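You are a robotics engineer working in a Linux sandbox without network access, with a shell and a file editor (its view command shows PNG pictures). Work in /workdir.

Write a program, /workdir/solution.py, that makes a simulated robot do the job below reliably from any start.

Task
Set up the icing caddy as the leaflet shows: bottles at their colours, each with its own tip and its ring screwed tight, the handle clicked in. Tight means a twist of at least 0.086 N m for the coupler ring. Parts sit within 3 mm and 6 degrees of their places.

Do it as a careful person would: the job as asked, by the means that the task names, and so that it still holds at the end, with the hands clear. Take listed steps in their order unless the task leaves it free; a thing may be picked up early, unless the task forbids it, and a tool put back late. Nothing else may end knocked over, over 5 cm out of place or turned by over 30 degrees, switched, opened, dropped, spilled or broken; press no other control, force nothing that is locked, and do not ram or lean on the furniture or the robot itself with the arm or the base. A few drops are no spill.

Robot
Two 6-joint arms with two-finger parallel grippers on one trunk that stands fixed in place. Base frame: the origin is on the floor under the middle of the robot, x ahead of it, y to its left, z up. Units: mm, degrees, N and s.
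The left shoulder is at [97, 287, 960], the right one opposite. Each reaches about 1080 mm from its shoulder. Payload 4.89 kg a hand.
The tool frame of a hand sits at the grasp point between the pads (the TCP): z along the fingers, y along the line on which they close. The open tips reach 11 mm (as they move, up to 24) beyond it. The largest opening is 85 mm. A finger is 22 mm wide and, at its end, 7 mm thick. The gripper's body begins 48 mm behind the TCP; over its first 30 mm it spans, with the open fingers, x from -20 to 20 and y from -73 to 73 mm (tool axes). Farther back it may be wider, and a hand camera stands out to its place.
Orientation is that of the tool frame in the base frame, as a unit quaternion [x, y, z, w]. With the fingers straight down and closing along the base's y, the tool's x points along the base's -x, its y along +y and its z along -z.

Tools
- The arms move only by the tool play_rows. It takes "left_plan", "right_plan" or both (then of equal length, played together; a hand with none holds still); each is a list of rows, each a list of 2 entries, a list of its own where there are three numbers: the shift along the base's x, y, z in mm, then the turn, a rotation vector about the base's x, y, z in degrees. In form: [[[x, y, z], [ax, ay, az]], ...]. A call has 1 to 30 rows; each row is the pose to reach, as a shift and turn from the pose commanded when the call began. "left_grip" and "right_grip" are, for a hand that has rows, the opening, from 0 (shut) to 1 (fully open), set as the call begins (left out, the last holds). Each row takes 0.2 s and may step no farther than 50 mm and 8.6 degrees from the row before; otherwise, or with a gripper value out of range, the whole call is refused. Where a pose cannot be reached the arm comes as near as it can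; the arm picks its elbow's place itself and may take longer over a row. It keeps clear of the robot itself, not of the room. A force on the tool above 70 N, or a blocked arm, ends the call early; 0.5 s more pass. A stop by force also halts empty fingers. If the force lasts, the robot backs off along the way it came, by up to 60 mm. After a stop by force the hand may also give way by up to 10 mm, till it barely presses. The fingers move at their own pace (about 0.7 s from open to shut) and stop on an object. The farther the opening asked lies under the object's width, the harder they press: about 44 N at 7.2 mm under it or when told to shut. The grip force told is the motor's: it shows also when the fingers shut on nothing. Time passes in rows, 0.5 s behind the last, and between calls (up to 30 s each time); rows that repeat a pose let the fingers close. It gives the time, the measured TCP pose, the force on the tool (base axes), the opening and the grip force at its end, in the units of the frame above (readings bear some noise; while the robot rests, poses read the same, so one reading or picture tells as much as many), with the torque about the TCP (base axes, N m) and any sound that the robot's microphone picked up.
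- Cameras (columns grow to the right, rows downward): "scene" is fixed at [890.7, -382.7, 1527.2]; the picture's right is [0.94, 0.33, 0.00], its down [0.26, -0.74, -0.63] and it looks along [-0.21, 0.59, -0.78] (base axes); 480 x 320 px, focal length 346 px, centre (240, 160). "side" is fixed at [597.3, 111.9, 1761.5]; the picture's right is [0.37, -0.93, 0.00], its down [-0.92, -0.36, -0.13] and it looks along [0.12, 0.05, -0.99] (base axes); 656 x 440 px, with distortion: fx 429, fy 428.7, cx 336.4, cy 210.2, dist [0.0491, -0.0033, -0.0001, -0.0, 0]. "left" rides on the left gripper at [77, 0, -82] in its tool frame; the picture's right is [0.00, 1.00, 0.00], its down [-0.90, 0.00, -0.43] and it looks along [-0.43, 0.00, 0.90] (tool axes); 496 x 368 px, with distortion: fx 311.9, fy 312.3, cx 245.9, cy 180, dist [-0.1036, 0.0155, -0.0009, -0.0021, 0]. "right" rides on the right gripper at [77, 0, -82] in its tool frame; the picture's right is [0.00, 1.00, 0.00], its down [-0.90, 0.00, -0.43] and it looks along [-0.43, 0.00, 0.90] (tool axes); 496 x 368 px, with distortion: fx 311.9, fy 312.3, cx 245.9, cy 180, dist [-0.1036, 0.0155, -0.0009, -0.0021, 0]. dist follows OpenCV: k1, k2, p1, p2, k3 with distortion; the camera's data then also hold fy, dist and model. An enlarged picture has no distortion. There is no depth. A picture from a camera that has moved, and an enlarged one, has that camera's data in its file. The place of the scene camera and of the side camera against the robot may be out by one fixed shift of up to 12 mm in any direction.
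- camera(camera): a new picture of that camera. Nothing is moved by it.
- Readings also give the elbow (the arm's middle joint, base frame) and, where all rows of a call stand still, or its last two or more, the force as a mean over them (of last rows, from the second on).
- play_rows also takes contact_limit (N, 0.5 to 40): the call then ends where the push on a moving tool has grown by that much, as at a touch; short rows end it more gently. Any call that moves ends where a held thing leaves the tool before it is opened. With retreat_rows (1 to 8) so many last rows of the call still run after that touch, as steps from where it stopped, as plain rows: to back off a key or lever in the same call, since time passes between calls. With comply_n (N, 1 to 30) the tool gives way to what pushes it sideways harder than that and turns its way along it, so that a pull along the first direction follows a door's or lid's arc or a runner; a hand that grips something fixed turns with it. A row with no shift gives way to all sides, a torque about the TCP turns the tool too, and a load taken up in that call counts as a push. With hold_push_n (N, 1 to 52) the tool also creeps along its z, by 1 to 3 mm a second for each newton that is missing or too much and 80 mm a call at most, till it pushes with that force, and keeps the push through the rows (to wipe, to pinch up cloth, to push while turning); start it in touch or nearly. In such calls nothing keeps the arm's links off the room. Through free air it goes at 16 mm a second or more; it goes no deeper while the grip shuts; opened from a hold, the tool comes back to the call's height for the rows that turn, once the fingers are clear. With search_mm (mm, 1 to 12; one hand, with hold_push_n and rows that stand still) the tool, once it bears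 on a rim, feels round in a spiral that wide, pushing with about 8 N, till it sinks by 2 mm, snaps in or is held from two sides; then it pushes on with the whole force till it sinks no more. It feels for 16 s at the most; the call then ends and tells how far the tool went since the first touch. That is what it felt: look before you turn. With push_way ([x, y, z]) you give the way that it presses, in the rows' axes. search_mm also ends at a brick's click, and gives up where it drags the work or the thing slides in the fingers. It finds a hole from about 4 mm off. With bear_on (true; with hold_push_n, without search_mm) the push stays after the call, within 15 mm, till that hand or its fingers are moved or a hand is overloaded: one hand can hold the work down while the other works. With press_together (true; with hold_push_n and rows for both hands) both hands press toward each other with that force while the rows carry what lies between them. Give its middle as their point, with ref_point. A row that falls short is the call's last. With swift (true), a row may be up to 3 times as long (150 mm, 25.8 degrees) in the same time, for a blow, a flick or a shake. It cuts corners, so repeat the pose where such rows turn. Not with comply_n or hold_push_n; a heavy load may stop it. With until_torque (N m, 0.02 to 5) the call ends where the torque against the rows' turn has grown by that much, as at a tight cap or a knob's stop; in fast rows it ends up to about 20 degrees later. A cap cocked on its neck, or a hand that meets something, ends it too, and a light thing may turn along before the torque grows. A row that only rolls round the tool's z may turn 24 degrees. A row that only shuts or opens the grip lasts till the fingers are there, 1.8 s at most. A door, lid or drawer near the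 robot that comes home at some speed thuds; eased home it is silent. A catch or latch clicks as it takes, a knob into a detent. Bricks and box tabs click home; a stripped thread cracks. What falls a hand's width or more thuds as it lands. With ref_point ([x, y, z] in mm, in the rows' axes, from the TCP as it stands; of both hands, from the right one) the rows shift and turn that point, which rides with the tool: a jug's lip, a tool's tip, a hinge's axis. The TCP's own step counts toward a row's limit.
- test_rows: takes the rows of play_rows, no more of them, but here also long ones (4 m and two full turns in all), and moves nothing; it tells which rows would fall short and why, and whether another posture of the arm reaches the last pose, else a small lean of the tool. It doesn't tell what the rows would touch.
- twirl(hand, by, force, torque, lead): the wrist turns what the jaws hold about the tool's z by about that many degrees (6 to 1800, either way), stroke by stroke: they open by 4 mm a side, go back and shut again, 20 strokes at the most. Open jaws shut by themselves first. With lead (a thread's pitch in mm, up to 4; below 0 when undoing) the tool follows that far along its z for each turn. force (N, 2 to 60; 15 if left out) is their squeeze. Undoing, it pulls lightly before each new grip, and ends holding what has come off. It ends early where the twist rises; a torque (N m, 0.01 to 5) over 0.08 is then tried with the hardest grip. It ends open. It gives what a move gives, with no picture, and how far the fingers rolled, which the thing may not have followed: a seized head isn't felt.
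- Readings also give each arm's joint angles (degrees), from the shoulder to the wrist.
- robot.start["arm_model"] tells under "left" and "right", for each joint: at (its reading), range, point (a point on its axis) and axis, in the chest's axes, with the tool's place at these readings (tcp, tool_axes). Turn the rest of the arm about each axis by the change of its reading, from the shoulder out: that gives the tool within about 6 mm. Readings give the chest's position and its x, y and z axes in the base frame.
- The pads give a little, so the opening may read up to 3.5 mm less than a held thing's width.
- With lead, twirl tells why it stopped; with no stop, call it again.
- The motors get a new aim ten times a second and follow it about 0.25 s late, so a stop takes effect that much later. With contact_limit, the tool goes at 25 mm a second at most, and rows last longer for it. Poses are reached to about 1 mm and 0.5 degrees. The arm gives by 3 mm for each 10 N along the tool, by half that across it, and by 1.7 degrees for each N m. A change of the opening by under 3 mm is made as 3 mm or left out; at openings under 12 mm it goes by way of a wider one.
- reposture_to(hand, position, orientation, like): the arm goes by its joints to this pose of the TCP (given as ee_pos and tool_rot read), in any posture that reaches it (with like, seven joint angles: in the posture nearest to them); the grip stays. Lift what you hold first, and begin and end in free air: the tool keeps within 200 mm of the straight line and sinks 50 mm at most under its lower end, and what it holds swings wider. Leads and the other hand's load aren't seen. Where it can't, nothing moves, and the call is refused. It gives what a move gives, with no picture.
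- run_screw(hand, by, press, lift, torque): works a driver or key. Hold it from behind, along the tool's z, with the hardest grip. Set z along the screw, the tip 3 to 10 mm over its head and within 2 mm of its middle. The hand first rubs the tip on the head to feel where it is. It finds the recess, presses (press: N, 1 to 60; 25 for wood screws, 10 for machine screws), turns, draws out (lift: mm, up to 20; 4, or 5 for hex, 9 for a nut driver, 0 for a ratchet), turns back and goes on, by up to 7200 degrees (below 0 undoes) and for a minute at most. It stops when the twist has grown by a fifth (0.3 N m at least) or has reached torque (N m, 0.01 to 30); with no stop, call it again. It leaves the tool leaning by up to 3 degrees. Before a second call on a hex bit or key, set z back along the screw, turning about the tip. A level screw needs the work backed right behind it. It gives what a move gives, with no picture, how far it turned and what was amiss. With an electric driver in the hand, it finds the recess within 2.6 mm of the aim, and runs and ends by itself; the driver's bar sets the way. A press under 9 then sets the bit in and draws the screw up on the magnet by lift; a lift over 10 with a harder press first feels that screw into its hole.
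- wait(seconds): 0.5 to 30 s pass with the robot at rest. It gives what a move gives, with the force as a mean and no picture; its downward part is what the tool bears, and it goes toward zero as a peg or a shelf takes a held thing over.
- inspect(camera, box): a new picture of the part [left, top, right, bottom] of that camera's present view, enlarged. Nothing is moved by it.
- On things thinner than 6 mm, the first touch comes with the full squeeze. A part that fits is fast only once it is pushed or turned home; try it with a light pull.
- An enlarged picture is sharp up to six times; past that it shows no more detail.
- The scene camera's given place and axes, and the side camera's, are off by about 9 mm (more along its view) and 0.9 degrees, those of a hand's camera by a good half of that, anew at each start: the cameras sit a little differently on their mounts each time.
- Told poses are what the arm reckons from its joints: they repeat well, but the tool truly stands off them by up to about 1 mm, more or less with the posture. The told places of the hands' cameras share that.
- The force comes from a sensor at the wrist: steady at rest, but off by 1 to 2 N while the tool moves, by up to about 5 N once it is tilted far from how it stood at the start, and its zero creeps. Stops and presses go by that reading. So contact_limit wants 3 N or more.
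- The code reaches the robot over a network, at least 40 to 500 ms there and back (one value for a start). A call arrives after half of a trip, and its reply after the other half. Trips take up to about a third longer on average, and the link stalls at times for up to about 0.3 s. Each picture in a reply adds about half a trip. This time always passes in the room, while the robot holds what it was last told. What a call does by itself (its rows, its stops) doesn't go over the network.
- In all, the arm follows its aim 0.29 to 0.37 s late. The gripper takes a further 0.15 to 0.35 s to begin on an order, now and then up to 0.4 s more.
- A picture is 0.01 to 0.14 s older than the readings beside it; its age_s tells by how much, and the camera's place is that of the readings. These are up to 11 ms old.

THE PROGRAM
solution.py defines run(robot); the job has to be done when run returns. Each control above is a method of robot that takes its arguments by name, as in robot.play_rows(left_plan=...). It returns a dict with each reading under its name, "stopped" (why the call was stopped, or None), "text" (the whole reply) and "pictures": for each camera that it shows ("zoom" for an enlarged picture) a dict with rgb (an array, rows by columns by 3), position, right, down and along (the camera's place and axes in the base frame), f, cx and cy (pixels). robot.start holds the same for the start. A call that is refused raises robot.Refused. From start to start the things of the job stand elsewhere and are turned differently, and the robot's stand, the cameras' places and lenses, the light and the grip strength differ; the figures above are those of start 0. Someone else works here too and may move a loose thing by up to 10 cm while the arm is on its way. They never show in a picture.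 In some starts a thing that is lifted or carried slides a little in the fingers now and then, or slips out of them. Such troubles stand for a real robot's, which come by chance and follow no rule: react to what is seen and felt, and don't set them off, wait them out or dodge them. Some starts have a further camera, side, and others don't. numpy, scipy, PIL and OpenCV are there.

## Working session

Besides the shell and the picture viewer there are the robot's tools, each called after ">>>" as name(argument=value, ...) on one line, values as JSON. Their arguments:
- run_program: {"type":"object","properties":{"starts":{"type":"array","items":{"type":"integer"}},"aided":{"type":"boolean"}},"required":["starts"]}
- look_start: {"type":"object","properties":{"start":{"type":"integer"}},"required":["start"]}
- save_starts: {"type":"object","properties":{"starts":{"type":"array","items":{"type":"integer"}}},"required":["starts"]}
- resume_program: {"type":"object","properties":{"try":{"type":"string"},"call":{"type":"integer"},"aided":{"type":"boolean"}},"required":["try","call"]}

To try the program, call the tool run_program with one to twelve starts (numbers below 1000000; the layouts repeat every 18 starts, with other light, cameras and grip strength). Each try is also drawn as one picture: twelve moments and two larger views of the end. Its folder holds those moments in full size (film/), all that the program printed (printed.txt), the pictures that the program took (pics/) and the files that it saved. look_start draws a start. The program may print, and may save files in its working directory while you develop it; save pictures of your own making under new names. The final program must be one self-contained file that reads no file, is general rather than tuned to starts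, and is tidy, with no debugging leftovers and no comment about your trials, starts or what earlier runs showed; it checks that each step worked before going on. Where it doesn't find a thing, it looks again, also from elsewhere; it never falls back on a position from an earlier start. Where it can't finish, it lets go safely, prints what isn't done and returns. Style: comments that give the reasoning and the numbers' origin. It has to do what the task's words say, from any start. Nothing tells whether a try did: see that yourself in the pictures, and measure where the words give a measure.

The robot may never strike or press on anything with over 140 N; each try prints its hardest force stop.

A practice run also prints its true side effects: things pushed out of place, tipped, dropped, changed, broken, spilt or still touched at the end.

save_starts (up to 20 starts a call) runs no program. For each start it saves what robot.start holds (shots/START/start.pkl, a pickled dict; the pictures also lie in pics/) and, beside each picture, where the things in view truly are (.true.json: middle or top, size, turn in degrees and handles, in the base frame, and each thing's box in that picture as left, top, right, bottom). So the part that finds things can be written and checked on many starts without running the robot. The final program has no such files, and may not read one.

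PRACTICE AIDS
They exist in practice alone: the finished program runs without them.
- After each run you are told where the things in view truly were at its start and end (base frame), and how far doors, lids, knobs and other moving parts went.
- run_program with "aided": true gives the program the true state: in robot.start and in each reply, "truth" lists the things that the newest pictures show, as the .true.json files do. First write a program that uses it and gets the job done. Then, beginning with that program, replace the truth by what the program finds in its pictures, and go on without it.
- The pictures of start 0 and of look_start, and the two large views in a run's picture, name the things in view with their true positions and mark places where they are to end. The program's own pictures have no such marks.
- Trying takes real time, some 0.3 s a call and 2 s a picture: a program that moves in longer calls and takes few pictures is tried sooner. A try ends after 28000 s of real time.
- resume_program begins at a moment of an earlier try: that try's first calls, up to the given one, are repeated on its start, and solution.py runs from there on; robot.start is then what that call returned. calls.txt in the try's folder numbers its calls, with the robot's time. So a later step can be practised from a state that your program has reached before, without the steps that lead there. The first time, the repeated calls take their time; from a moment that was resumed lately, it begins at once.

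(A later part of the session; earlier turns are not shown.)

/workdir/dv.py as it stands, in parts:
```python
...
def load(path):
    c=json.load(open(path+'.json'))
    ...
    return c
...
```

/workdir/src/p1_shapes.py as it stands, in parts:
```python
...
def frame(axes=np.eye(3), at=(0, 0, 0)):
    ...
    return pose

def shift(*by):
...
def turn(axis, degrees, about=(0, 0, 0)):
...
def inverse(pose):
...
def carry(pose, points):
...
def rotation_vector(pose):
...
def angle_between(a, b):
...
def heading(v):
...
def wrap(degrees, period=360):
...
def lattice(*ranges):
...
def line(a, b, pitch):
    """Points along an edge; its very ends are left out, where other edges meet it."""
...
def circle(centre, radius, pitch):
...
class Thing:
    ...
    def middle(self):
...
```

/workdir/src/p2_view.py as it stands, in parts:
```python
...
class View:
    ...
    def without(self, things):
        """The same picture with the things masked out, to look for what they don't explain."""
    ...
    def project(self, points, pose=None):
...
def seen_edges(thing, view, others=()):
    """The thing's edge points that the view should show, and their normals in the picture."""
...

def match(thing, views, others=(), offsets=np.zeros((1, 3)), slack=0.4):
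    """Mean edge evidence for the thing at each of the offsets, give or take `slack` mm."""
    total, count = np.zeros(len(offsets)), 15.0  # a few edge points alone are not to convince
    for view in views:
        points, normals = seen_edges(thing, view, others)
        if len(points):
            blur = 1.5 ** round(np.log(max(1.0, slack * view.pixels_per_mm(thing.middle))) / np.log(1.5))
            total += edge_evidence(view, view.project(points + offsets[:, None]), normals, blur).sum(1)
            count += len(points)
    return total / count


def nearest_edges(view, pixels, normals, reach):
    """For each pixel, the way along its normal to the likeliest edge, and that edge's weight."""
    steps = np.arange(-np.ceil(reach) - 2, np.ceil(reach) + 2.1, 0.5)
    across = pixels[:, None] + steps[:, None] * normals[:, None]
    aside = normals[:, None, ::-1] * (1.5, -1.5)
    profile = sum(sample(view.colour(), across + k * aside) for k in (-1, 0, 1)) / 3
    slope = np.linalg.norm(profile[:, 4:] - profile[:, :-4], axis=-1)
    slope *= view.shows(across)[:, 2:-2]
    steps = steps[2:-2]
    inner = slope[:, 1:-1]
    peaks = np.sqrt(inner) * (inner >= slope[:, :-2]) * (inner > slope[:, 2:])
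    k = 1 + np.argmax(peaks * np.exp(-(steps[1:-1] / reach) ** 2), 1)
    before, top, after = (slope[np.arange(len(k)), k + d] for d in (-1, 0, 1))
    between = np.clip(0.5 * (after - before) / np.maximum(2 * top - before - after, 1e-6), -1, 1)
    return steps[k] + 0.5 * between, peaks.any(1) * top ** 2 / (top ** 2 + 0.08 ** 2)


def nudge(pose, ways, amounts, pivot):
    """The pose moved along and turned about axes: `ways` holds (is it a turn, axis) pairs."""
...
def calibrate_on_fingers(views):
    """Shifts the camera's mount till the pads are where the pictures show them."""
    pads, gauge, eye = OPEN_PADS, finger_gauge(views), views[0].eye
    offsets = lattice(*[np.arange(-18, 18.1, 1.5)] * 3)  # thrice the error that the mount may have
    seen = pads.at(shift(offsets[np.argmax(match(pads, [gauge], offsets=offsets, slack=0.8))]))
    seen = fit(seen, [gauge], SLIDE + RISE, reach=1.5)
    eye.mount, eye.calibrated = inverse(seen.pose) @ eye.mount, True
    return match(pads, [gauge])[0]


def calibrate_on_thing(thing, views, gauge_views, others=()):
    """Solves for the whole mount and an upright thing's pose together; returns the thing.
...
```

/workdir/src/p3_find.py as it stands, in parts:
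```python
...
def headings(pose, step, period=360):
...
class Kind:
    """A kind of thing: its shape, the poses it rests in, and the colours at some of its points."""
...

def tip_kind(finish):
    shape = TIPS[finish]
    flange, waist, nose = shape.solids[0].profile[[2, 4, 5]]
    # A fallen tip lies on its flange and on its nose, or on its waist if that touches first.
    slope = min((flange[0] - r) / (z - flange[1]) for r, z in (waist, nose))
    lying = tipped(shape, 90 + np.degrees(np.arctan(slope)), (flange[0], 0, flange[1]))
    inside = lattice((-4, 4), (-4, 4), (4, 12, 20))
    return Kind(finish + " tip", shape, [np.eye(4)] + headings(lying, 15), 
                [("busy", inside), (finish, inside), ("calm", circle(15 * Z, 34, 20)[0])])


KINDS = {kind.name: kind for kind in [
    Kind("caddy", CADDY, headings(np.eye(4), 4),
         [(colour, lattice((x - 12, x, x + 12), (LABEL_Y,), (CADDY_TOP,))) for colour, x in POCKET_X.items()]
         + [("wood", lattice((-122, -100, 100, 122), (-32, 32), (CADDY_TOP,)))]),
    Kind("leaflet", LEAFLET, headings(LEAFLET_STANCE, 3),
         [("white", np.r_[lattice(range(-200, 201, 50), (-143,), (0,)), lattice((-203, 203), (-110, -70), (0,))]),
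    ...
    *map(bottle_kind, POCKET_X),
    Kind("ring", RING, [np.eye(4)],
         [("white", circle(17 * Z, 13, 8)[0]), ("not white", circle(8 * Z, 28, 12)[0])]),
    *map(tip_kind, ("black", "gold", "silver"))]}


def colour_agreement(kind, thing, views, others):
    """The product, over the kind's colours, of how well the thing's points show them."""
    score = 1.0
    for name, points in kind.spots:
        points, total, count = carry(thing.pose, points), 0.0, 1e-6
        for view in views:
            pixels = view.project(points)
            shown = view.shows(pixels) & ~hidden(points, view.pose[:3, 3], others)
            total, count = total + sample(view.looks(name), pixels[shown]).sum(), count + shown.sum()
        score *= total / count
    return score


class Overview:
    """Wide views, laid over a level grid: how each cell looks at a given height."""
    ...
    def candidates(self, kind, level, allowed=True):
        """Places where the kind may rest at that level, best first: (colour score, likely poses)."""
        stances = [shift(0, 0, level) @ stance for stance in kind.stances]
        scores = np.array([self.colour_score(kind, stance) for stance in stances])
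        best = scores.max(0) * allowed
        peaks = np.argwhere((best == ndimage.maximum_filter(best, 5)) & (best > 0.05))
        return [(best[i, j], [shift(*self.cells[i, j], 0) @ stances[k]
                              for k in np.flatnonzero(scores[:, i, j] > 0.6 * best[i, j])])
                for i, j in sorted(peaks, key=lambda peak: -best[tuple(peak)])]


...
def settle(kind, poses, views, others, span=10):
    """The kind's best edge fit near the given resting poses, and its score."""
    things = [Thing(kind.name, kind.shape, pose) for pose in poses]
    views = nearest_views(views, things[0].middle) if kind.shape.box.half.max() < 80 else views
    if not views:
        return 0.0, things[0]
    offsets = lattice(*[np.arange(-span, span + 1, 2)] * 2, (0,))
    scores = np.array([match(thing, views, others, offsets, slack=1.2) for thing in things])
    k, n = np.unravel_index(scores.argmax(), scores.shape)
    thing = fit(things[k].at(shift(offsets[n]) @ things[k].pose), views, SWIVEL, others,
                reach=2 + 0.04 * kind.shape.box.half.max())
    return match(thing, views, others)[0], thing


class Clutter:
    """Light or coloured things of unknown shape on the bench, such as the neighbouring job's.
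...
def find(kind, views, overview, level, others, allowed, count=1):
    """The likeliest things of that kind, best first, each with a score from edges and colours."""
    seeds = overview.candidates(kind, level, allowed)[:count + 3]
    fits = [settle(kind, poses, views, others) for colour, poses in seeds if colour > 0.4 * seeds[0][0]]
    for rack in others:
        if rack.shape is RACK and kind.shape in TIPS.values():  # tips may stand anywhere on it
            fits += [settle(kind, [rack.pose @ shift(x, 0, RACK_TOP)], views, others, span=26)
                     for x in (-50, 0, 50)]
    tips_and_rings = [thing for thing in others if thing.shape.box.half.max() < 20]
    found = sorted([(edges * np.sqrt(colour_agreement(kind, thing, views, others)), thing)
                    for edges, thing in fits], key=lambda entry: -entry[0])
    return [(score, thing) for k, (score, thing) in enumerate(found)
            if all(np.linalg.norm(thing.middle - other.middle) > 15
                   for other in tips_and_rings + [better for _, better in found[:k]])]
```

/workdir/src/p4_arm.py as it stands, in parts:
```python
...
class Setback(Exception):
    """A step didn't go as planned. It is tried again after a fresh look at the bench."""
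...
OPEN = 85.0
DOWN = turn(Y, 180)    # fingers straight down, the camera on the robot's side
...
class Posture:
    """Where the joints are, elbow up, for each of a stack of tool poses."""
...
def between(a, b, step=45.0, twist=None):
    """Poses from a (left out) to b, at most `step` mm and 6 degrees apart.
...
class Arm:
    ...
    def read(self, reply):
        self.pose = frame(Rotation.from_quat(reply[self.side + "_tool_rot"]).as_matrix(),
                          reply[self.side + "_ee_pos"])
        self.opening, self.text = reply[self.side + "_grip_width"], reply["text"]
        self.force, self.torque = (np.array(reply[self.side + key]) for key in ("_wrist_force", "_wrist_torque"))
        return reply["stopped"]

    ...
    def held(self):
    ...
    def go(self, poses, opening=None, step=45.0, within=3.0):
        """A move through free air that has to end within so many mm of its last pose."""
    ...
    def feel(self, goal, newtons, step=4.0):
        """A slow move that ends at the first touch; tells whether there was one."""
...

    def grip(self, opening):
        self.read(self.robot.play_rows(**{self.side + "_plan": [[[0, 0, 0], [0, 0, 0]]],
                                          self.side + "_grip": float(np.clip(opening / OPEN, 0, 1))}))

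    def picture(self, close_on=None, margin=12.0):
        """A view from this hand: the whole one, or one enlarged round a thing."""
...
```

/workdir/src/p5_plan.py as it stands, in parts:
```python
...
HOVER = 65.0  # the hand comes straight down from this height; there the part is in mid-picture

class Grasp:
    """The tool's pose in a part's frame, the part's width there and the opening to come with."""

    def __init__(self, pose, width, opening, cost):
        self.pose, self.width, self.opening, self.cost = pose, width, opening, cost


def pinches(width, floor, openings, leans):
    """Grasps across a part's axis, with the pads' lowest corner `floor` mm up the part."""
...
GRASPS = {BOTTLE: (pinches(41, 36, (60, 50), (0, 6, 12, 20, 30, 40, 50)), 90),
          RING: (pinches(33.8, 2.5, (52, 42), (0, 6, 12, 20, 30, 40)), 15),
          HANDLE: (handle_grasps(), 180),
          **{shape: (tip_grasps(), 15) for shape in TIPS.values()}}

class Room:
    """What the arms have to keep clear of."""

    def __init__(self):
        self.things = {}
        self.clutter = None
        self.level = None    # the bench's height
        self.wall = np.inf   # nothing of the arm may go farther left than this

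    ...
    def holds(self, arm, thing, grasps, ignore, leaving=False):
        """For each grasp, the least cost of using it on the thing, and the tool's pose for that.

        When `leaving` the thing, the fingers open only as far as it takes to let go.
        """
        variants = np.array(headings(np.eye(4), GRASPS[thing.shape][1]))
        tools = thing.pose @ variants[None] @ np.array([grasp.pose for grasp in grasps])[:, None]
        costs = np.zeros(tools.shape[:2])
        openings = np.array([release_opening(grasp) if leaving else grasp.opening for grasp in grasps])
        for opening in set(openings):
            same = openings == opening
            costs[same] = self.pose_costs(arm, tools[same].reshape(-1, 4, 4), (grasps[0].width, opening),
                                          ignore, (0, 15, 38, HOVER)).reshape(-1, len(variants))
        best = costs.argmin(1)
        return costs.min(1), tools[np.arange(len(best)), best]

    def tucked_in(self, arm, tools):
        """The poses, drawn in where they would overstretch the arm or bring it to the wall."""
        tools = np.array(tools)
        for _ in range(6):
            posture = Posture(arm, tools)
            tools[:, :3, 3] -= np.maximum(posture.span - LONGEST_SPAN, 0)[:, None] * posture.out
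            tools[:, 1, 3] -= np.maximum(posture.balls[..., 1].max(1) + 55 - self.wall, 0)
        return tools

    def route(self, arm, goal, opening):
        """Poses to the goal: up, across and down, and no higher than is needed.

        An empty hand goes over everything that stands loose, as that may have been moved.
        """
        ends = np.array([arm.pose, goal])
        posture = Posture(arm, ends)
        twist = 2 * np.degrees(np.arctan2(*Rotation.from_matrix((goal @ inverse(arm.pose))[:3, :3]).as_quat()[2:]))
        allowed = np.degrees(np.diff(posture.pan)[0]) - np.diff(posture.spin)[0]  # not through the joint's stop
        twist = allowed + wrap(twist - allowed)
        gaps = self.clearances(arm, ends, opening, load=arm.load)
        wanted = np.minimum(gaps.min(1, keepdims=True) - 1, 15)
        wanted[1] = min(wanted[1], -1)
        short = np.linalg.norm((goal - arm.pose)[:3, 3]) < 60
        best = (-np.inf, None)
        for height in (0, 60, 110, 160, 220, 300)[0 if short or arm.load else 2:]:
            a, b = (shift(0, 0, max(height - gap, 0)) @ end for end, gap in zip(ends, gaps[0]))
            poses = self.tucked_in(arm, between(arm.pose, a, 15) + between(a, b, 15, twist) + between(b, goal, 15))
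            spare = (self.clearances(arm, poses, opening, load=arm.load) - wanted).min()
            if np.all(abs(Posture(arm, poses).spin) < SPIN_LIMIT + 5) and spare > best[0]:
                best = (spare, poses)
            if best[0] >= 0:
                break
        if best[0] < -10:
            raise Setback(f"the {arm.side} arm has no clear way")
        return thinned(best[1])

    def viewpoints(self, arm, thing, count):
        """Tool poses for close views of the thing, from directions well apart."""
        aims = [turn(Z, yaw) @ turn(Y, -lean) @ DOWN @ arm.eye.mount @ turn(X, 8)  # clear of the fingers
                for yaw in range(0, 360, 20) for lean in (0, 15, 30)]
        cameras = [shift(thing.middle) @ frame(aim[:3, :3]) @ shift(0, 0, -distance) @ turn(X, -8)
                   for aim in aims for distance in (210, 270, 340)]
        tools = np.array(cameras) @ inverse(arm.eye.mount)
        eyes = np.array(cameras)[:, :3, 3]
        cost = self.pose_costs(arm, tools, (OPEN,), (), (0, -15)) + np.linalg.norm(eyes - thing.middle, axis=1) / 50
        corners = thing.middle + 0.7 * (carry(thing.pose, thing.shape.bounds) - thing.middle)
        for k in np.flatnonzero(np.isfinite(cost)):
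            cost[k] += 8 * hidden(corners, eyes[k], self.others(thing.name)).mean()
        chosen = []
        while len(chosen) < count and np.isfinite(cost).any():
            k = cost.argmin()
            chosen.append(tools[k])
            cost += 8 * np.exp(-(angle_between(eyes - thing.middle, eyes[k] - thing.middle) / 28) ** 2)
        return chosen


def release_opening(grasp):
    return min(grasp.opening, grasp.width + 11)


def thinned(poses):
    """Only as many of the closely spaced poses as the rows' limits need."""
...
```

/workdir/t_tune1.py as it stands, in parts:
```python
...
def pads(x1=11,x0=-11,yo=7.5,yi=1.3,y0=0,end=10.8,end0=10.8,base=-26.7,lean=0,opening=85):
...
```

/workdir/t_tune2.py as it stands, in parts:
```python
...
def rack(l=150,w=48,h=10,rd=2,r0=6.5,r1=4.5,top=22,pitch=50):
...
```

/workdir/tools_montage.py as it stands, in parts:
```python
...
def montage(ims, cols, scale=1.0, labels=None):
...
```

```bash
cd /workdir && python - <<'EOF'
import re
p=open('src/p3_find.py').read()
p=p.replace('''    Kind("ring", RING, [np.eye(4)],
         [("white", circle(17 * Z, 13, 8)[0]), ("not white", circle(8 * Z, 28, 12)[0])]),
''','''    *map(ring_kind, POCKET_X),
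''')
p=p.replace('''def tip_kind(finish):''','''def ring_kind(colour):
    """The rings are all alike; each is named after the bottle that it will go on."""
    return Kind(colour + " ring", RING, [np.eye(4)],
                [("white", circle(17 * Z, 13, 8)[0]), ("not white", circle(8 * Z, 28, 12)[0])])


def tip_kind(finish):''')
p=p.replace('''            fits += [settle(kind, [rack.pose @ shift(x, 0, RACK_TOP)], views, others, span=26)
''','''            fits += [settle(kind, [rack.pose @ shift(x, 0, RACK_TOP)], views, others, span=26)
''')
p=p.replace('''                              for k in np.flatnonzero(scores[:, i, j] > 0.6 * best[i, j])])''','''                              for k, score in enumerate(scores[:, i, j]) if k == 0 or score > 0.6 * best[i, j]])''')
open('src/p3_find.py','w').write(p)

p=open('src/p4_arm.py').read()
p=p.replace('''        self.opening, self.text = reply[self.side + "_grip_width"], reply["text"]
''','''        self.opening, self.squeeze = reply[self.side + "_grip_width"], reply[self.side + "_grasp_force"]
        self.text = reply["text"]
''')
open('src/p4_arm.py','w').write(p)

p=open('src/p5_plan.py').read()
p=p.replace('''        aims = [turn(Z, yaw) @ turn(Y, -lean) @ DOWN @ arm.eye.mount @ turn(X, 8)  # clear of the fingers
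                for yaw in range(0, 360, 20) for lean in (0, 15, 30)]
        cameras = [shift(thing.middle) @ frame(aim[:3, :3]) @ shift(0, 0, -distance) @ turn(X, -8)
                   for aim in aims for distance in (210, 270, 340)]
        tools = np.array(cameras) @ inverse(arm.eye.mount)
        eyes = np.array(cameras)[:, :3, 3]
''','''        tools = np.array([aimed_at(thing.middle, yaw, lean, distance) for yaw in range(0, 360, 20)
                          for lean in (0, 15, 30) for distance in (210, 270, 340)])
        eyes = (tools @ arm.eye.mount)[:, :3, 3]
''')
p=p.replace('''class Grasp:''','''def looking(yaw, lean):
    """The hand turned to the left by `yaw`, its fingers leaning away from the camera by `lean`."""
    return turn(Z, yaw) @ turn(Y, -lean) @ DOWN


def aimed_at(point, yaw, lean, distance):
    """The tool's pose that shows the point 8 degrees above mid-picture, clear of the fingers."""
    sight = NOMINAL_MOUNT @ turn(X, 8) @ shift(0, 0, distance)
    return shift(point) @ looking(yaw, lean) @ shift(-sight[:3, 3])


class Grasp:''')
p=p.replace('''        best = costs.argmin(1)
''','''        costs += 20 * tools[..., 2, 1] ** 2  # the fingers had better close on a level line
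        best = costs.argmin(1)
''')
p=p.replace('''    def tucked_in(''','''    def plan(self, arm, thing, goal):
        """The best way for the arm to bring the thing to the goal pose in one hold."""
        grasps = GRASPS[thing.shape][0]
        (taking, takes), (putting, puts) = (self.holds(arm, thing.at(pose), grasps, [thing.name], leaving)
                                            for pose, leaving in ((thing.pose, False), (goal, True)))
        costs = taking + putting + [grasp.cost for grasp in grasps]
        k = costs.argmin()
        return Transfer(costs[k], arm, thing, grasps[k], takes[k], puts[k] @ inverse(grasps[k].pose))

    def tucked_in(''')
p=p.replace('''class Room:''','''class Transfer:
    """One pick and place: the tool takes the thing at `tool` and leaves it in the pose `goal`."""

    def __init__(self, cost, arm, thing, grasp, tool, goal):
        self.cost, self.arm, self.thing, self.grasp, self.tool, self.goal = cost, arm, thing, grasp, tool, goal


class Room:''')
open('src/p5_plan.py','w').write(p)
EOF
cat > src/p6_job.py <<'EOF'
# ---------------------------------------------------------------------------------------------
# Looking over the bench
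# ---------------------------------------------------------------------------------------------

SEARCH_AREA = (550, -420), (1250, 700)  # what the arms can work on, ahead of the trunk
# Overlapping wide views of that area (x, y, z, yaw, lean), from above the hands' starting height.
STATIONS = [(700, 330, 1080, 10, 0), (850, 340, 1050, 65, 5), (820, 300, 1040, 5, 5), (800, 130, 1040, -10, 5),
            (760, -30, 1030, -20, 10), (660, -30, 1070, -10, 0), (680, 160, 1080, 0, 0)]
PARKED = {"left": shift(480, 350, 1080) @ DOWN, "right": shift(430, -330, 1080) @ DOWN}
FURNISHINGS = ("caddy", "leaflet", "rest", "rack")


class Bench(Room):
    """The room as the hands' cameras show it."""

    def __init__(self, left, right):
        super().__init__()
        self.left, self.right = left, right
        self.fitted = set()  # the parts that sit in the caddy and move with it
        self.surveys = 0
        self.ground = None   # corners of an area that is known to be bench

    def rise(self, arm):
        """Straight up to where nothing on the bench is in the way."""
        height = max(1030 - arm.pose[2, 3], 0)
        if height:
            arm.go(list(self.tucked_in(arm, between(arm.pose, shift(0, 0, height) @ arm.pose, 30))))

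    def park(self, arm):
        if np.linalg.norm((PARKED[arm.side] - arm.pose)[:3, 3]) > 10:
            self.fly(arm, PARKED[arm.side])

    def fly(self, arm, goal):
        """An empty hand's move above everything, for when the bench isn't known."""
        self.rise(arm)
        arm.go(thinned(self.tucked_in(arm, between(arm.pose, goal, 15, safe_twist(arm, goal)))), OPEN)

    def wide_views(self, arm, tools):
        views = []
        for tool in tools:
            self.fly(arm, tool)
            views.append(arm.picture())
        return views

    def calibrate(self, views):
        """Bare bench fills most of the pictures' upper half, so that half's median is its grey."""
        eye = views[0].eye
        eye.grey = np.median(np.vstack([view.rgb[20:200, 60:-60].reshape(-1, 3) for view in views]), 0)
        if calibrate_on_fingers(views) < 0.4:
            eye.mount, eye.calibrated = NOMINAL_MOUNT, False
            raise Setback("a hand's camera doesn't show its fingers clearly")

    def find_caddy(self, overview):
        """The first time, the bench's height is taken from where the views agree on the caddy."""
        kind, level = KINDS["caddy"], self.level
        if level is None:
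            level = max(range(660, 841, 12), key=lambda z: max(
                [score for score, _ in overview.candidates(kind, z)], default=0))
        found = find(kind, overview.views, overview, level, [], True)
        if not found or found[0][0] < 0.12:
            raise Setback("the caddy isn't in sight")
        return fit(found[0][1], overview.views, SWIVEL + RISE, reach=8)

    def survey(self):
        """Finds everything anew; each survey looks from somewhat other places than the last."""
        arm, angle = self.left, 2.4 * self.surveys  # the golden angle never repeats
        aside = min(self.surveys, 1) * np.array([25 * np.cos(angle) - 15, 40 * np.sin(angle) - 20, 0])
        self.surveys += 1
        self.park(self.right)
        views = self.wide_views(arm, [shift(aside + station[:3]) @ looking(*station[3:]) for station in STATIONS])
        if not arm.eye.calibrated:
            self.calibrate(views)
        caddy = self.find_caddy(Overview(views, *SEARCH_AREA))
        views += self.wide_views(arm, [aimed_at(caddy.middle, yaw, 0, 370) for yaw in (-75, 75)])
        if self.level is None:
            caddy = calibrate_on_thing(caddy, views, views)
        self.things = {name: self.things[name] for name in self.fitted | ({"caddy"} & set(self.things))}
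        self.move_caddy(caddy)
        if match(caddy, views, self.others("caddy")) < 0.35:
            raise Setback("the caddy isn't clearly seen")
        self.level = caddy.pose[2, 3]
        self.find_the_rest(views)

    def move_caddy(self, caddy):
        for name in self.fitted:
            self.things[name] = self.things[name].at(
                caddy.pose @ inverse(self.things["caddy"].pose) @ self.things[name].pose)
        self.things["caddy"] = caddy

    def unoccupied(self, overview):
        points = overview.points(self.level + 6)
        return np.all([thing.distance(points, 10) > (-1 if thing.shape is RACK else 5)
                       for thing in self.others()], 0)

    def find_the_rest(self, views):
        """Large things first, since they hide the small ones and explain away their own edges.

        True finds score 0.35 to 0.8; the best false ones reach 0.27.
        """
        overview = Overview(views, *SEARCH_AREA)
        for name, kind in KINDS.items():
            if name not in self.things and kind.shape not in TIPS.values():
                found = find(kind, views, overview, self.level, self.others(), self.unoccupied(overview))
                if found and found[0][0] > 0.3:
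                    self.things[name] = found[0][1]
                elif name in FURNISHINGS:
                    raise Setback(f"the {name} isn't in sight")
        if "handle" not in self.things:
            self.find_handle(views)
        # The handle's rest stands at the bench's left end; beyond that, a shelf is in the arm's way.
        self.wall = min(self.wall, self.things["rest"].middle[1] + 95) if self.ground is None else self.wall
        if self.ground is None:
            self.ground = np.vstack([carry(thing.pose, thing.shape.bounds)[:, :2] for thing in self.others("leaflet")])
        self.clutter = Clutter(Overview([view.without(self.others()) for view in views], *SEARCH_AREA), self.level)
        for finish in ("black", "gold", "silver"):
            if finish + " tip" not in self.things:
                self.find_tip(KINDS[finish + " tip"], views)

    def find_handle(self, views):
        handle = Thing("handle", HANDLE, self.things["rest"].pose @ shift(0, 0, REST_FLOOR))
        handle = fit(handle, views, SWIVEL, self.others())
        if match(handle, views, self.others()) > 0.3:
            self.things["handle"] = handle

    def beyond_ground(self, overview):
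        """For each cell, how far it lies outside the area that is known to be bench."""
        inside = np.zeros(overview.cells.shape[:2], np.uint8)
        corners = ((self.ground - overview.low) / overview.CELL).astype(np.int32)
        cv2.fillConvexPoly(inside, cv2.convexHull(corners[:, ::-1].copy()), 1)
        return (ndimage.distance_transform_edt(1 - inside) - ndimage.distance_transform_edt(inside)) * overview.CELL

    def find_tip(self, kind, views):
        """A tip is a few pixels wide in the wide views, so each likely one gets a closer look."""
        overview = Overview([view.without(self.others()) for view in views], *SEARCH_AREA)
        allowed = (self.unoccupied(overview) & (self.beyond_ground(overview) < 200)
                   & (self.clutter.inside < -12) & (overview.cells[..., 1] < self.wall))
        for _, tip in find(kind, views, overview, self.level, self.others(), allowed, count=4)[:5]:
            self.things[kind.name] = tip
            close = self.close_views(self.left, tip, 2, margin=22)
            others = self.others(kind.name)
            base = np.r_[tip.middle[:2], self.level]
            poses = [tip.pose] + [shift(base) @ stance for stance in kind.stances]
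            edges, tip = settle(kind, poses, close, others, span=12)
            if edges * np.sqrt(colour_agreement(kind, tip, close, others, ("busy", "calm"))) > 0.3:
                self.things[kind.name] = tip
                return
            del self.things[kind.name]

    def travel(self, arm, goal, opening=None, within=3.0):
        self.park(self.right if arm is self.left else self.left)
        arm.go(self.route(arm, goal, arm.opening if opening is None else opening), opening, within=within)

    def close_views(self, arm, thing, count, margin=12.0):
        views = []
        for tool in self.viewpoints(arm, thing, count):
            self.travel(arm, tool, OPEN)
            views.append(arm.picture(thing, margin))
        return views

    def hiding(self, arm, name):
        """All that may hide the named thing from the arm's camera."""
        return self.others(name) + ([arm.held] if arm.load else [])

    def refit(self, arm, name, ways=SWIVEL):
        """The named thing as an enlarged picture from here shows it, if it is still about there."""
        thing, others = self.things[name], self.hiding(arm, name)
        view = arm.picture(thing)
        offsets = lattice(*[np.arange(-6, 6.1, 1.5)] * 2, (0,))
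        offset = offsets[np.argmax(match(thing, [view], others, offsets, slack=0.9) - 0.004 * np.hypot(*offsets.T[:2]))]
        thing = fit(thing.at(shift(offset) @ thing.pose), [view], ways, others,
                    reach=2 + 0.02 * thing.shape.box.half.max())
        if match(thing, [view], others) < 0.25:
            raise Setback(f"the {name} isn't where it was")
        if name == "caddy":
            self.move_caddy(thing)
        self.things[name] = thing
        return thing

    def free_spots(self, count):
        """Places on the bench with the most room round them, preferring those near the robot."""
        overview = Overview([], *SEARCH_AREA)
        points = overview.points(self.level + 10)
        room = np.min([thing.distance(points, 0) for thing in self.others()] + [self.clutter.distance(points)], 0)
        score = np.where(self.beyond_ground(overview) < -10, np.minimum(room, 90) - 0.05 * np.hypot(*overview.cells.T).T, -np.inf)
        spots = []
        for _ in range(count):
            spot = overview.cells[np.unravel_index(score.argmax(), score.shape)]
            spots.append(np.r_[spot, self.level])
            score[np.linalg.norm(overview.cells - spot, axis=-1) < 70] = -np.inf
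        return spots
EOF
cat > src/p7_job.py <<'EOF'
# ---------------------------------------------------------------------------------------------
# The job
# ---------------------------------------------------------------------------------------------

COLOURS = ("blue", "pink", "green")  # the outer pockets first, while there is room between them
# The leaflet's steps in order. Each names its parts, what they go on and where on that.
STEPS = [{f"{colour} bottle": ("caddy", shift(POCKET_X[colour], 0, POCKET_FLOOR)) for colour in COLOURS},
         {f"{TIP_OF[colour]} tip": (f"{colour} bottle", shift(0, 0, NECK_TOP)) for colour in COLOURS},
         {f"{colour} ring": (f"{colour} bottle", shift(0, 0, RING_STARTS)) for colour in COLOURS},
         {"handle": ("caddy", shift(0, 0, CADDY_TOP - LEG_DEPTH))}]
SEATS = {name: seat for step in STEPS for name, seat in step.items()}
TIGHT = 0.17       # N m: twice what the task asks, and half of what turns the loose caddy
MOST_SETBACKS = 14


class Job:
    def __init__(self, robot):
        self.robot = robot
        self.left, self.right = Arm(robot, "left"), Arm(robot, "right")
        self.bench = Bench(self.left, self.right)
        self.done = set()
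        self.transfer = None  # the pick and place that is under way

    # Taking and putting

    def take(self, transfer):
        arm, bench, grasp, name = transfer.arm, self.bench, transfer.grasp, transfer.thing.name
        bench.travel(arm, shift(0, 0, HOVER) @ transfer.tool, grasp.opening)
        thing = bench.refit(arm, name)
        tool = thing.pose @ inverse(transfer.thing.pose) @ transfer.tool
        self.come_down(arm, tool, name)
        # 5 mm under the width gives some 25 N; the handle is pushed home by the pads' friction alone.
        arm.grip(0 if thing.shape is HANDLE else grasp.width - 5.5)
        if not -4 < arm.opening - grasp.width < 2.5:
            arm.grip(grasp.opening)
            raise Setback(f"the fingers didn't close on the {name}")
        # Closing centres and squares the thing between the pads.
        seen = (inverse(arm.pose) @ thing.pose @ inverse(thing.pose) @ tool)[:3, 3] * (1, 0, 1)
        arm.load, self.transfer = thing.at(shift(seen) @ inverse(grasp.pose)), transfer
        transfer.origin = arm.held.pose
        del bench.things[name]
        arm.go([shift(0, 0, HOVER) @ arm.pose], step=12)
        self.check_hold(arm)

    def come_down(self, arm, tool, name):
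        arm.go([shift(0, 0, HOVER - 10) @ tool], within=0.8)
        if arm.feel(tool, 5) and arm.pose[2, 3] > tool[2, 3] + 2.5:
            raise Setback(f"the fingers met something on their way to the {name}")
        arm.go([tool], within=0.6)

    def check_hold(self, arm):
        if arm.squeeze < 5 or arm.opening < 5:
            raise Setback(f"the {arm.load.name} slipped out of the fingers")

    def measure_load(self, arm):
        """Between flat pads, a thing can only slide along them and swing about their line."""
        self.check_hold(arm)
        held, (x, y, z) = arm.held, arm.pose[:3, :3].T
        view = arm.picture(held, margin=15)
        ways = [(False, x), (False, z), (True, y)]
        seen = fit(held, [view], ways, reach=2)
        return seen

    def aim(self, arm, goal, base):
        """The tool's pose that brings the load to the goal, after a look at both from just above."""
        bench = self.bench
        bench.travel(arm, shift(0, 0, HOVER) @ goal @ inverse(arm.load.pose))
        self.measure_load(arm)
        if base is not None:
            before = bench.things[base].pose
            bench.refit(arm, "caddy", SWIVEL + RISE)
            if base != "caddy":
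                bench.refit(arm, base)
            goal = bench.things[base].pose @ inverse(before) @ goal
        return goal

    def lower(self, arm, goal, entry, newtons):
        """Lowers the load from `entry` mm above the goal till it bears; returns how high it stayed."""
        tool = goal @ inverse(arm.load.pose)
        arm.go([shift(0, 0, HOVER - 5) @ tool], step=20)
        arm.go([shift(0, 0, entry) @ tool], step=8, within=0.4)
        arm.feel(shift(0, 0, -6) @ tool, newtons, step=1.5)
        self.check_hold(arm)
        return arm.pose[2, 3] - tool[2, 3]

    def release(self, arm, pose):
        thing, arm.load = arm.load.at(pose), None
        self.bench.things[thing.name] = thing
        arm.grip(release_opening(self.transfer.grasp))
        arm.go([shift(0, 0, HOVER) @ arm.pose], step=12)

    def set_down(self, arm, goal):
        self.lower(arm, self.aim(arm, goal, None), 12, 4)
        self.release(arm, goal)

    def seat(self, arm, goal):
        """Puts the load in its place on the caddy, with a fresh look and aim after each miss."""
        name, shape = arm.load.name, arm.load.shape
        entry, newtons = {BOTTLE: (33, 8), RING: (46, 4), HANDLE: (26, 6)}.get(shape, (15, 4))
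        for _ in range(3):
            goal = self.aim(arm, goal, SEATS[name][0])
            if self.lower(arm, goal, entry, newtons) < 3:
                break
            arm.go([shift(0, 0, entry) @ arm.pose], step=8)
        else:
            raise Setback(f"the {name} didn't go into its place")
        if shape is HANDLE:
            self.click_in(arm)
        self.bench.fitted.add(name)
        self.release(arm, goal)
        self.bench.refit(arm, name)

    def click_in(self, arm):
        """The arm gives by about 0.6 mm a newton, so each step adds some 4 N, up to 55 N."""
        start, unloaded, clicked = arm.pose, arm.force[2], False
        for _ in range(16):
            arm.nudge(-2.5 * Z)
            clicked = "heard" in arm.text
            if clicked or arm.force[2] - unloaded > 55:
                break
        arm.go([start], step=4)
        if not arm.feel(shift(0, 0, 8) @ arm.pose, 4, step=1):  # 4 N lift a loose handle, not the caddy
            raise Setback("the handle didn't click in")
        arm.go([start], step=4)

    # Choosing how

    def detour(self, thing, goal):
        """The best first leg for a thing that no single hold brings to its goal."""
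        bench, options = self.bench, []
        stances = [np.eye(4)]
        if thing.tilt > 30:
            lying = shift(*-thing.middle[:2], -bench.level) @ thing.pose
            stances += headings(lying, 60)
        for spot, stance in itertools.product(bench.free_spots(4), stances):
            between_legs = shift(spot) @ stance
            onward = min(bench.plan(self.left, thing.at(between_legs), goal).cost, 60)
            for arm in (self.left, self.right):
                first = bench.plan(arm, thing, between_legs)
                first.cost += onward + 5 * (arm is self.right)
                options.append(first)
        return min(options, key=lambda transfer: transfer.cost)

    def bring(self, names):
        """Brings one of the parts to its place, or nearer to it."""
        bench = self.bench
        missing = [name for name in names if name not in bench.things]
        if missing == names:
            raise Setback(f"the {missing[0]} isn't in sight")
        for name in [name for name in names if name not in missing]:
            base, seat = SEATS[name]
            goal = bench.things[base].pose @ seat
            transfer = bench.plan(self.left, bench.things[name], goal)
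            if transfer.cost < 40:
                self.take(transfer)
                self.seat(transfer.arm, transfer.goal)
                return
        transfer = self.detour(bench.things[name], goal)
        if np.isinf(transfer.cost):
            raise Setback(f"no hand can get at the {name}")
        if not transfer.arm.eye.calibrated:
            bench.park(self.left)
            bench.calibrate(bench.wide_views(transfer.arm, [
                shift(x, -100, 1060) @ looking(yaw, 0) for x, yaw in ((650, 0), (720, 25), (790, 10), (700, 50), (640, 35))]))
        self.take(transfer)
        self.set_down(transfer.arm, transfer.goal)

    def screw(self, name):
        arm, bench = self.left, self.bench
        ring = bench.things[name]
        grasps = pinches(33.8, 2.5, (46,), (0, 1, 2, 3, 4, 6))
        costs, tools = bench.holds(arm, ring, grasps, bench.fitted | {"caddy"})
        costs = costs + [200 * grasp.cost for grasp in grasps]
        tool = tools[costs.argmin()]
        bench.travel(arm, shift(0, 0, HOVER) @ tool, 46)
        bench.refit(arm, "caddy", SWIVEL + RISE)
        tool = bench.refit(arm, name).pose @ inverse(ring.pose) @ tool
        self.come_down(arm, tool, name)
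        for _ in range(3):
            stopped = arm.read(self.robot.twirl(hand=arm.side, by=1080, lead=THREAD_PITCH, torque=TIGHT))
            if stopped:
                break
        arm.go([shift(0, 0, HOVER) @ arm.pose], step=12)
        bench.things[name] = bench.things[name].at(shift(0, 0, RING_HOME - RING_STARTS) @ bench.things[name].pose)
        bench.refit(arm, name, SLIDE + RISE)

    def work(self):
        self.bench.survey()
        for step in STEPS:
            while names := [name for name in step if name not in self.done]:
                placed = [name for name in names if name in self.bench.fitted]
                if not placed:
                    self.bring(names)
                    continue
                if self.bench.things[placed[0]].shape is RING:
                    self.screw(placed[0])
                self.done.add(placed[0])

    def let_go(self):
        """Whatever is still in a hand goes back to where it was taken from."""
        for arm in (self.left, self.right):
            if arm.load is not None:
                try:
                    self.check_hold(arm)
                    self.set_down(arm, self.transfer.origin)
                except Setback:
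                    arm.load = None


def run(robot):
    job = Job(robot)
    for _ in range(MOST_SETBACKS):
        try:
            job.work()
            break
        except (Setback, robot.Refused) as setback:
            print(f"Setback: {setback}.")
            job.let_go()
    for arm in (job.left, job.right):
        job.bench.park(arm)
    left_over = [name for name in SEATS if name not in job.done]
    print("Not done: " + ", ".join(left_over) + "." if left_over else "The caddy is set up.")
EOF
python - <<'EOF'
p=open('/workdir/src/p5_plan.py').read()
p=p.replace('''        posture = Posture(arm, ends)
        twist = 2 * np.degrees(np.arctan2(*Rotation.from_matrix((goal @ inverse(arm.pose))[:3, :3]).as_quat()[2:]))
        allowed = np.degrees(np.diff(posture.pan)[0]) - np.diff(posture.spin)[0]  # not through the joint's stop
        twist = allowed + wrap(twist - allowed)
''','''        twist = safe_twist(arm, goal)
''')
p=p.replace('''def release_opening(''','''def safe_twist(arm, goal):
    """The turn about the vertical from here to the goal that doesn't pass the last joint's stop."""
    posture = Posture(arm, np.array([arm.pose, goal]))
    twist = 2 * np.degrees(np.arctan2(*Rotation.from_matrix((goal @ inverse(arm.pose))[:3, :3]).as_quat()[2:]))
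    by_joints = np.degrees(np.diff(posture.pan)[0]) - np.diff(posture.spin)[0]
    return by_joints + wrap(twist - by_joints)


def release_opening(''')
open('/workdir/src/p5_plan.py','w').write(p)
p=open('/workdir/src/p3_find.py').read()
p=p.replace('''def colour_agreement(kind, thing, views, others):''','''def colour_agreement(kind, thing, views, others, skip=()):''')
p=p.replace('''    for name, points in kind.spots:
        points, total, count''','''    for name, points in [spot for spot in kind.spots if spot[0] not in skip]:
        points, total, count''')
open('/workdir/src/p3_find.py','w').write(p)
p=open('/workdir/src/p4_arm.py').read()
p=p.replace('''    def grip(self, opening):''','''    def nudge(self, by):
        """A step from the pose last commanded, which adds to a push that is already on."""
        return self.read(self.robot.play_rows(**{self.side + "_plan": [[list(by), [0, 0, 0]]] * 3}))

    def grip(self, opening):''')
open('/workdir/src/p4_arm.py','w').write(p)
EOF
cat > src/z_dev.py <<'EOF'


# ======================================= DEV ONLY =======================================
import time as _time, pickle as _pickle
np.set_printoptions(precision=1, suppress=True, linewidth=200)
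_S = dict(n=0, t=0.0, views=[], truth=None, calls=0)
def _pose(p):
    return f"{p[:3,3]} tilt {angle_between(p[:3,2],Z):.1f} hd {heading(p[:3,0]):.1f}"
def _log(*a): print(f"[{_S['t']:.0f}]", *a, flush=True)
def _draw(view, things, others, tag):
    if view.eye.grey is None: return
    im = np.clip(view.rgb / view.eye.grey * 95, 0, 255).astype(np.uint8)[:, :, ::-1].copy()
    for t in things:
        p, n = seen_edges(t, view, [o for o in others if o.name != t.name])
        for u in view.project(p): cv2.circle(im, tuple((u * 8).astype(int)), 6, (0, 0, 255), -1, cv2.LINE_AA, 3)
    _S['n'] += 1
    cv2.putText(im, f"{_S['n']} t{_S['t']:.0f} {tag}", (3, 14), 0, 0.5, (0, 255, 255), 1)
    cv2.imwrite(f"d{_S['n']:03d}.jpg", im)
def _wrap(owner, name, before=None, after=None):
    old = owner[name] if isinstance(owner, dict) else getattr(owner, name)
    def new(*a, **k):
        if before: before(*a, **k)
        r = old(*a, **k)
        if after: after(r, *a, **k)
        return r
    if isinstance(owner, dict): owner[name] = new
    else: setattr(owner, name, new)
def _read(r, arm, reply):
    _S['t'] = reply['time_s']
    extra = [l[:150] for l in reply['text'].split('\n') if l and not l.startswith(('time_s', 'left_', 'right_', 'chest', 'left joints allow', 'right joints allow', 'stopped in row'))]
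    st = reply['stopped']
    if (st or extra) and reply['time_s'] > 0:
        _log('   ', arm.side[0], arm.pose[:3, 3], 'F', arm.force, 'Tz', arm.torque[2], 'w', arm.opening, 'g', arm.squeeze, '|', 'touch' if st and 'as much as was asked' in st else (st or '')[:110], extra or '')
_wrap(Arm, 'read', after=_read)
def _pic(v, arm, *a, **k):
    _S['last'] = v
    if len(_S['views']) < 400: _S['views'].append(dict(t=_S['t'], side=arm.side, pic={k: x for k, x in v.picture.items()}, tool=v.tool, opening=v.opening, load=None if arm.load is None else (arm.load.name, arm.load.pose), things={n: t.pose for n, t in _S['job'].bench.things.items()}))
_wrap(Arm, 'picture', after=_pic)
_wrap(Job, '__init__', after=lambda r, job, robot: _S.update(job=job))
def _surveyed(r, b):
    _log('survey', b.surveys, 'level', round(b.level, 1), 'wall', round(b.wall), 'mount', (b.left.eye.mount - NOMINAL_MOUNT)[:3, 3], 'cpu', round(_time.process_time()))
    print('     ', '; '.join(f"{n} {t.middle.round()}" + (f" tilt {t.tilt:.0f}" if t.tilt > 5 and n != 'leaflet' else '') for n, t in b.things.items() if n not in b.fitted))
_wrap(Bench, 'survey', after=_surveyed)
_wrap(globals(), 'find', after=lambda r, kind, *a, **k: _S.setdefault('finds', []).append(f"{kind.name}:" + '/'.join(f'{s:.2f}' for s, _ in r[:3])))
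_wrap(Bench, 'find_the_rest', after=lambda r, *a: print('     ', ' '.join(_S.pop('finds', []))))
def _agree(r, kind, thing, views, others, skip=()):
    if skip and views:
        _log('  close', kind.name, thing.middle, 'tilt', round(thing.tilt), f'edges {match(thing, views, others):.2f} colour {r:.2f}')
        for v in views: _draw(v, [thing], others, 'close ' + kind.name)
_wrap(globals(), 'colour_agreement', after=_agree)
_old_refit = Bench.refit
def _refit(b, arm, name, *a, **k):
    old = b.things[name]
    try:
        return _old_refit(b, arm, name, *a, **k)
    finally:
        new = b.things.get(name, old); o = b.hiding(arm, name)
        _log('  refit', name, 'd', new.middle - old.middle, 'turn', rotation_vector(new.pose @ inverse(old.pose)), f"m {match(new, [_S['last']], o):.2f}", f"#{_S['n']+1}")
        _draw(_S['last'], [new], o, 'refit ' + name)
Bench.refit = _refit
_old_ml = Job.measure_load
def _ml(job, arm):
    old = arm.load; r = _old_ml(job, arm); new = r if r is not None else arm.held
    d = inverse(arm.pose) @ new.pose
    _log('  load', old.name, 'd', new.at(d).middle - old.middle, 'turn', rotation_vector(d @ inverse(old.pose)), f"m {match(old.at(arm.pose @ old.pose), [_S['last']]):.2f}->{match(new, [_S['last']]):.2f}", 'w', arm.opening, 'g', arm.squeeze, f"#{_S['n']+1}")
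    _draw(_S['last'], [new], [], 'load ' + old.name)
    return r
Job.measure_load = _ml
_wrap(Job, 'take', before=lambda job, t: _log('TAKE', t.thing.name, t.arm.side, f'cost {t.cost:.1f} open {t.grasp.opening} lean {angle_between(t.tool[:3,2],-Z):.0f} yaw {wrap(heading(t.tool[:3,0])-180):.0f} -> lean {angle_between((t.goal@t.grasp.pose)[:3,2],-Z):.0f} yaw {wrap(heading((t.goal@t.grasp.pose)[:3,0])-180):.0f}', t.goal[:3, 3]))
_wrap(Job, 'lower', after=lambda r, job, arm, *a: _log(f'  lowered {r:.1f}'))
_wrap(Job, 'screw', before=lambda job, name: _log('SCREW', name))
_old_run = run
def run(robot):
    try:
        _old_run(robot)
    finally:
        j = _S['job']
        _log('end cpu', round(_time.process_time()))
        for v in _S['views']: v['pic']['rgb'] = cv2.imencode('.png', v['pic']['rgb'])[1]
        _pickle.dump(dict(views=_S['views'], eyes={a.side: (a.eye.mount, a.eye.grey) for a in (j.left, j.right)}, level=j.bench.level), open('dev.pkl', 'wb'))
EOF
cat > build.sh <<'EOF'
#!/bin/bash
# build.sh [final]
cd /workdir
python - "$1" <<'PY'
import glob,sys
parts=[open(f).read().strip('\n') for f in sorted(glob.glob('src/p*.py'))]
text='\n\n\n'.join(parts)+'\n'
if sys.argv[1]!='final': text+=open('src/z_dev.py').read()
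open('solution.py','w').write(text)
PY
python -c "import runpy; runpy.run_path('solution.py')" && wc -l solution.py
EOF
chmod +x build.sh; mv src/p6_job.py src/p6_bench.py; for f in src/p*.py; do printf '\n' >> $f; done; ./build.sh; df -h /workdir | tail -1
```

```text
1598 solution.py
/dev/vda        252G  2.1G   80G   3% /
```

>>> run_program(starts=[5])

```text
start 5: the program crashed; ended at 74 s after 25 calls; force stops 0; side effects: none; picture: runs/015_start5/film.png
truly, at the start (base frame, mm): pink icing bottle middle [807.0, 484.0, 785.0], turned 42.0 degrees; silver icing tip middle [749.0, 48.0, 757.0], turned -153.0 degrees; green icing bottle middle [684.0, 376.0, 785.0], turned 145.0 degrees; gold icing tip middle [790.0, -43.0, 757.0], turned 152.0 degrees; blue icing bottle middle [894.0, 499.0, 785.0], turned -106.0 degrees; black icing tip middle [783.0, 103.0, 757.0], turned -53.0 degrees; coupler ring middle [741.0, 193.0, 748.0], turned 96.0 degrees; coupler ring middle [661.0, 166.0, 748.0], turned -53.0 degrees; coupler ring middle [736.0, -13.0, 748.0], turned 96.0 degrees; caddy handle middle [834.0, 584.0, 819.0], turned 5.0 degrees; glass storage jar middle [419.0, 761.0, 1030.0], turned 9.0 degrees; golden syrup bottle middle [278.0, 733.0, 1031.0], turned -1.0 degrees; tape spool middle [808.0, -272.0, 825.0], turned 155.0 degrees; empty core middle [808.0, -272.0, 824.0], turned 108.0 degrees; nozzle stand middle [856.0, 75.0, 751.0], turned -90.0 degrees; wide tape dispenser middle [776.0, -289.0, 797.0], turned -90.0 degrees
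truly, at the end (base frame, mm): pink icing bottle middle [807.0, 484.0, 785.0], turned 42.0 degrees; silver icing tip middle [749.0, 48.0, 757.0], turned -153.0 degrees; green icing bottle middle [684.0, 376.0, 785.0], turned 145.0 degrees; gold icing tip middle [790.0, -43.0, 757.0], turned 152.0 degrees; blue icing bottle middle [894.0, 499.0, 785.0], turned -106.0 degrees; black icing tip middle [783.0, 103.0, 757.0], turned -53.0 degrees; coupler ring middle [741.0, 193.0, 748.0], turned 96.0 degrees; coupler ring middle [661.0, 166.0, 748.0], turned -53.0 degrees; coupler ring middle [736.0, -13.0, 748.0], turned 96.0 degrees; caddy handle middle [834.0, 584.0, 819.0], turned 5.0 degrees; nozzle stand middle [856.0, 75.0, 751.0], turned -90.0 degrees; icing caddy middle [836.0, 300.0, 760.0], turned -90.0 degrees; leaflet middle [1023.0, 221.0, 873.0], turned -83.0 degrees; tape spool middle [808.0, -272.0, 825.0], turned 155.0 degrees; empty core middle [808.0, -272.0, 824.0], turned 108.0 degrees; wide tape dispenser middle [776.0, -289.0, 797.0], turned -90.0 degrees
[73] end cpu 13
Traceback (most recent call last):
  File "solution.py", line 1593, in run
    _old_run(robot)
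    ~~~~~~~~^^^^^^^
  File "solution.py", line 1510, in run
    job.work()
    ~~~~~~~~^^
  File "solution.py", line 1484, in work
    self.bench.survey()
    ~~~~~~~~~~~~~~~~~^^
  File "solution.py", line 1541, in new
    r = old(*a, **k)
  File "solution.py", line 1186, in survey
    self.find_the_rest(views)
    ~~~~~~~~~~~~~~~~~~^^^^^^^
  File "solution.py", line 1541, in new
    r = old(*a, **k)
  File "solution.py", line 1221, in find_the_rest
    self.find_tip(KINDS[finish + " tip"], views)
    ~~~~~~~~~~~~~^^^^^^^^^^^^^^^^^^^^^^^^^^^^^^^
  File "solution.py", line 1248, in find_tip
    if edges * np.sqrt(colour_agreement(kind, tip, close, others, ("busy", "calm"))) > 0.3:
                       ~~~~~~~~~~~~~~~~^^^^^^^^^^^^^^^^^^^^^^^^^^^^^^^^^^^^^^^^^^^^
  File "solution.py", line 1542, in new
    if after: after(r, *a, **k)
              ~~~~~^^^^^^^^^^^^
  File "solution.py", line 1566, in _agree
    _log('  close', kind.name, thing.middle, 'tilt', round(thing.tilt), f'edges {match(thing, views, others):.2f} colour {r:.2f}')
                                                                                ^^^^^^^^^^^^^^^^^^^^^^^^^^^^^^^^^
TypeError: unsupported format string passed to numpy.ndarray.__format__
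```

```bash
cd /workdir && python - <<'EOF'
import re
p=open('src/p2_view.py').read()
p=p.replace('''def match(thing, views, others=(), offsets=np.zeros((1, 3)), slack=0.4):''','''def matches(thing, views, others, offsets, slack):''')
p=p.replace('''def nearest_edges(''','''def match(thing, views, others=()):
    return matches(thing, views, others, np.zeros((1, 3)), 0.4)[0]


def nearest_edges(''')
p=p.replace("match(pads, [gauge], offsets=offsets, slack=0.8)","matches(pads, [gauge], (), offsets, slack=0.8)").replace("match(pads, [gauge])[0]","match(pads, [gauge])")
open('src/p2_view.py','w').write(p)
p=open('src/p3_find.py').read()
p=p.replace("match(thing, views, others, offsets, slack=1.2)","matches(thing, views, others, offsets, slack=1.2)").replace("match(thing, views, others)[0]","match(thing, views, others)")
open('src/p3_find.py','w').write(p)
p=open('src/p6_bench.py').read()
p=p.replace("match(thing, [view], others, offsets, slack=0.9)","matches(thing, [view], others, offsets, slack=0.9)")
open('src/p6_bench.py','w').write(p)
EOF
./build.sh
cat > dm.py <<'EOF'
# dm.py RUN n1 n2 ... : montage of annotated dev pictures -> v/a.png
import sys,glob
from tools_montage import *
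run=sorted(glob.glob(f'runs/{sys.argv[1]}*'))[-1]
ns=[]
for a in sys.argv[2:]:
    ns+= list(range(int(a.split('-')[0]),int(a.split('-')[-1])+1))
ims=[cv2.resize(cv2.imread(f'{run}/d{n:03d}.jpg'),(496,368)) for n in ns if glob.glob(f'{run}/d{n:03d}.jpg')]
cv2.imwrite('v/a.png',montage(ims,3 if len(ims)>4 else 2))
EOF
cat tools_montage.py
```

```text
1602 solution.py
import cv2, numpy as np, sys
def montage(ims, cols, scale=1.0, labels=None):
    out=[]
    H=max(i.shape[0] for i in ims); W=max(i.shape[1] for i in ims)
    rows=(len(ims)+cols-1)//cols
    M=np.zeros((rows*H,cols*W,3),np.uint8)
    for k,i in enumerate(ims):
        r,c=divmod(k,cols)
        M[r*H:r*H+i.shape[0],c*W:c*W+i.shape[1]]=i
        if labels: cv2.putText(M,str(labels[k]),(c*W+4,r*H+18),0,0.6,(0,255,255),2)
    if scale!=1: M=cv2.resize(M,None,fx=scale,fy=scale,interpolation=cv2.INTER_AREA if scale<1 else cv2.INTER_CUBIC)
    return M
```

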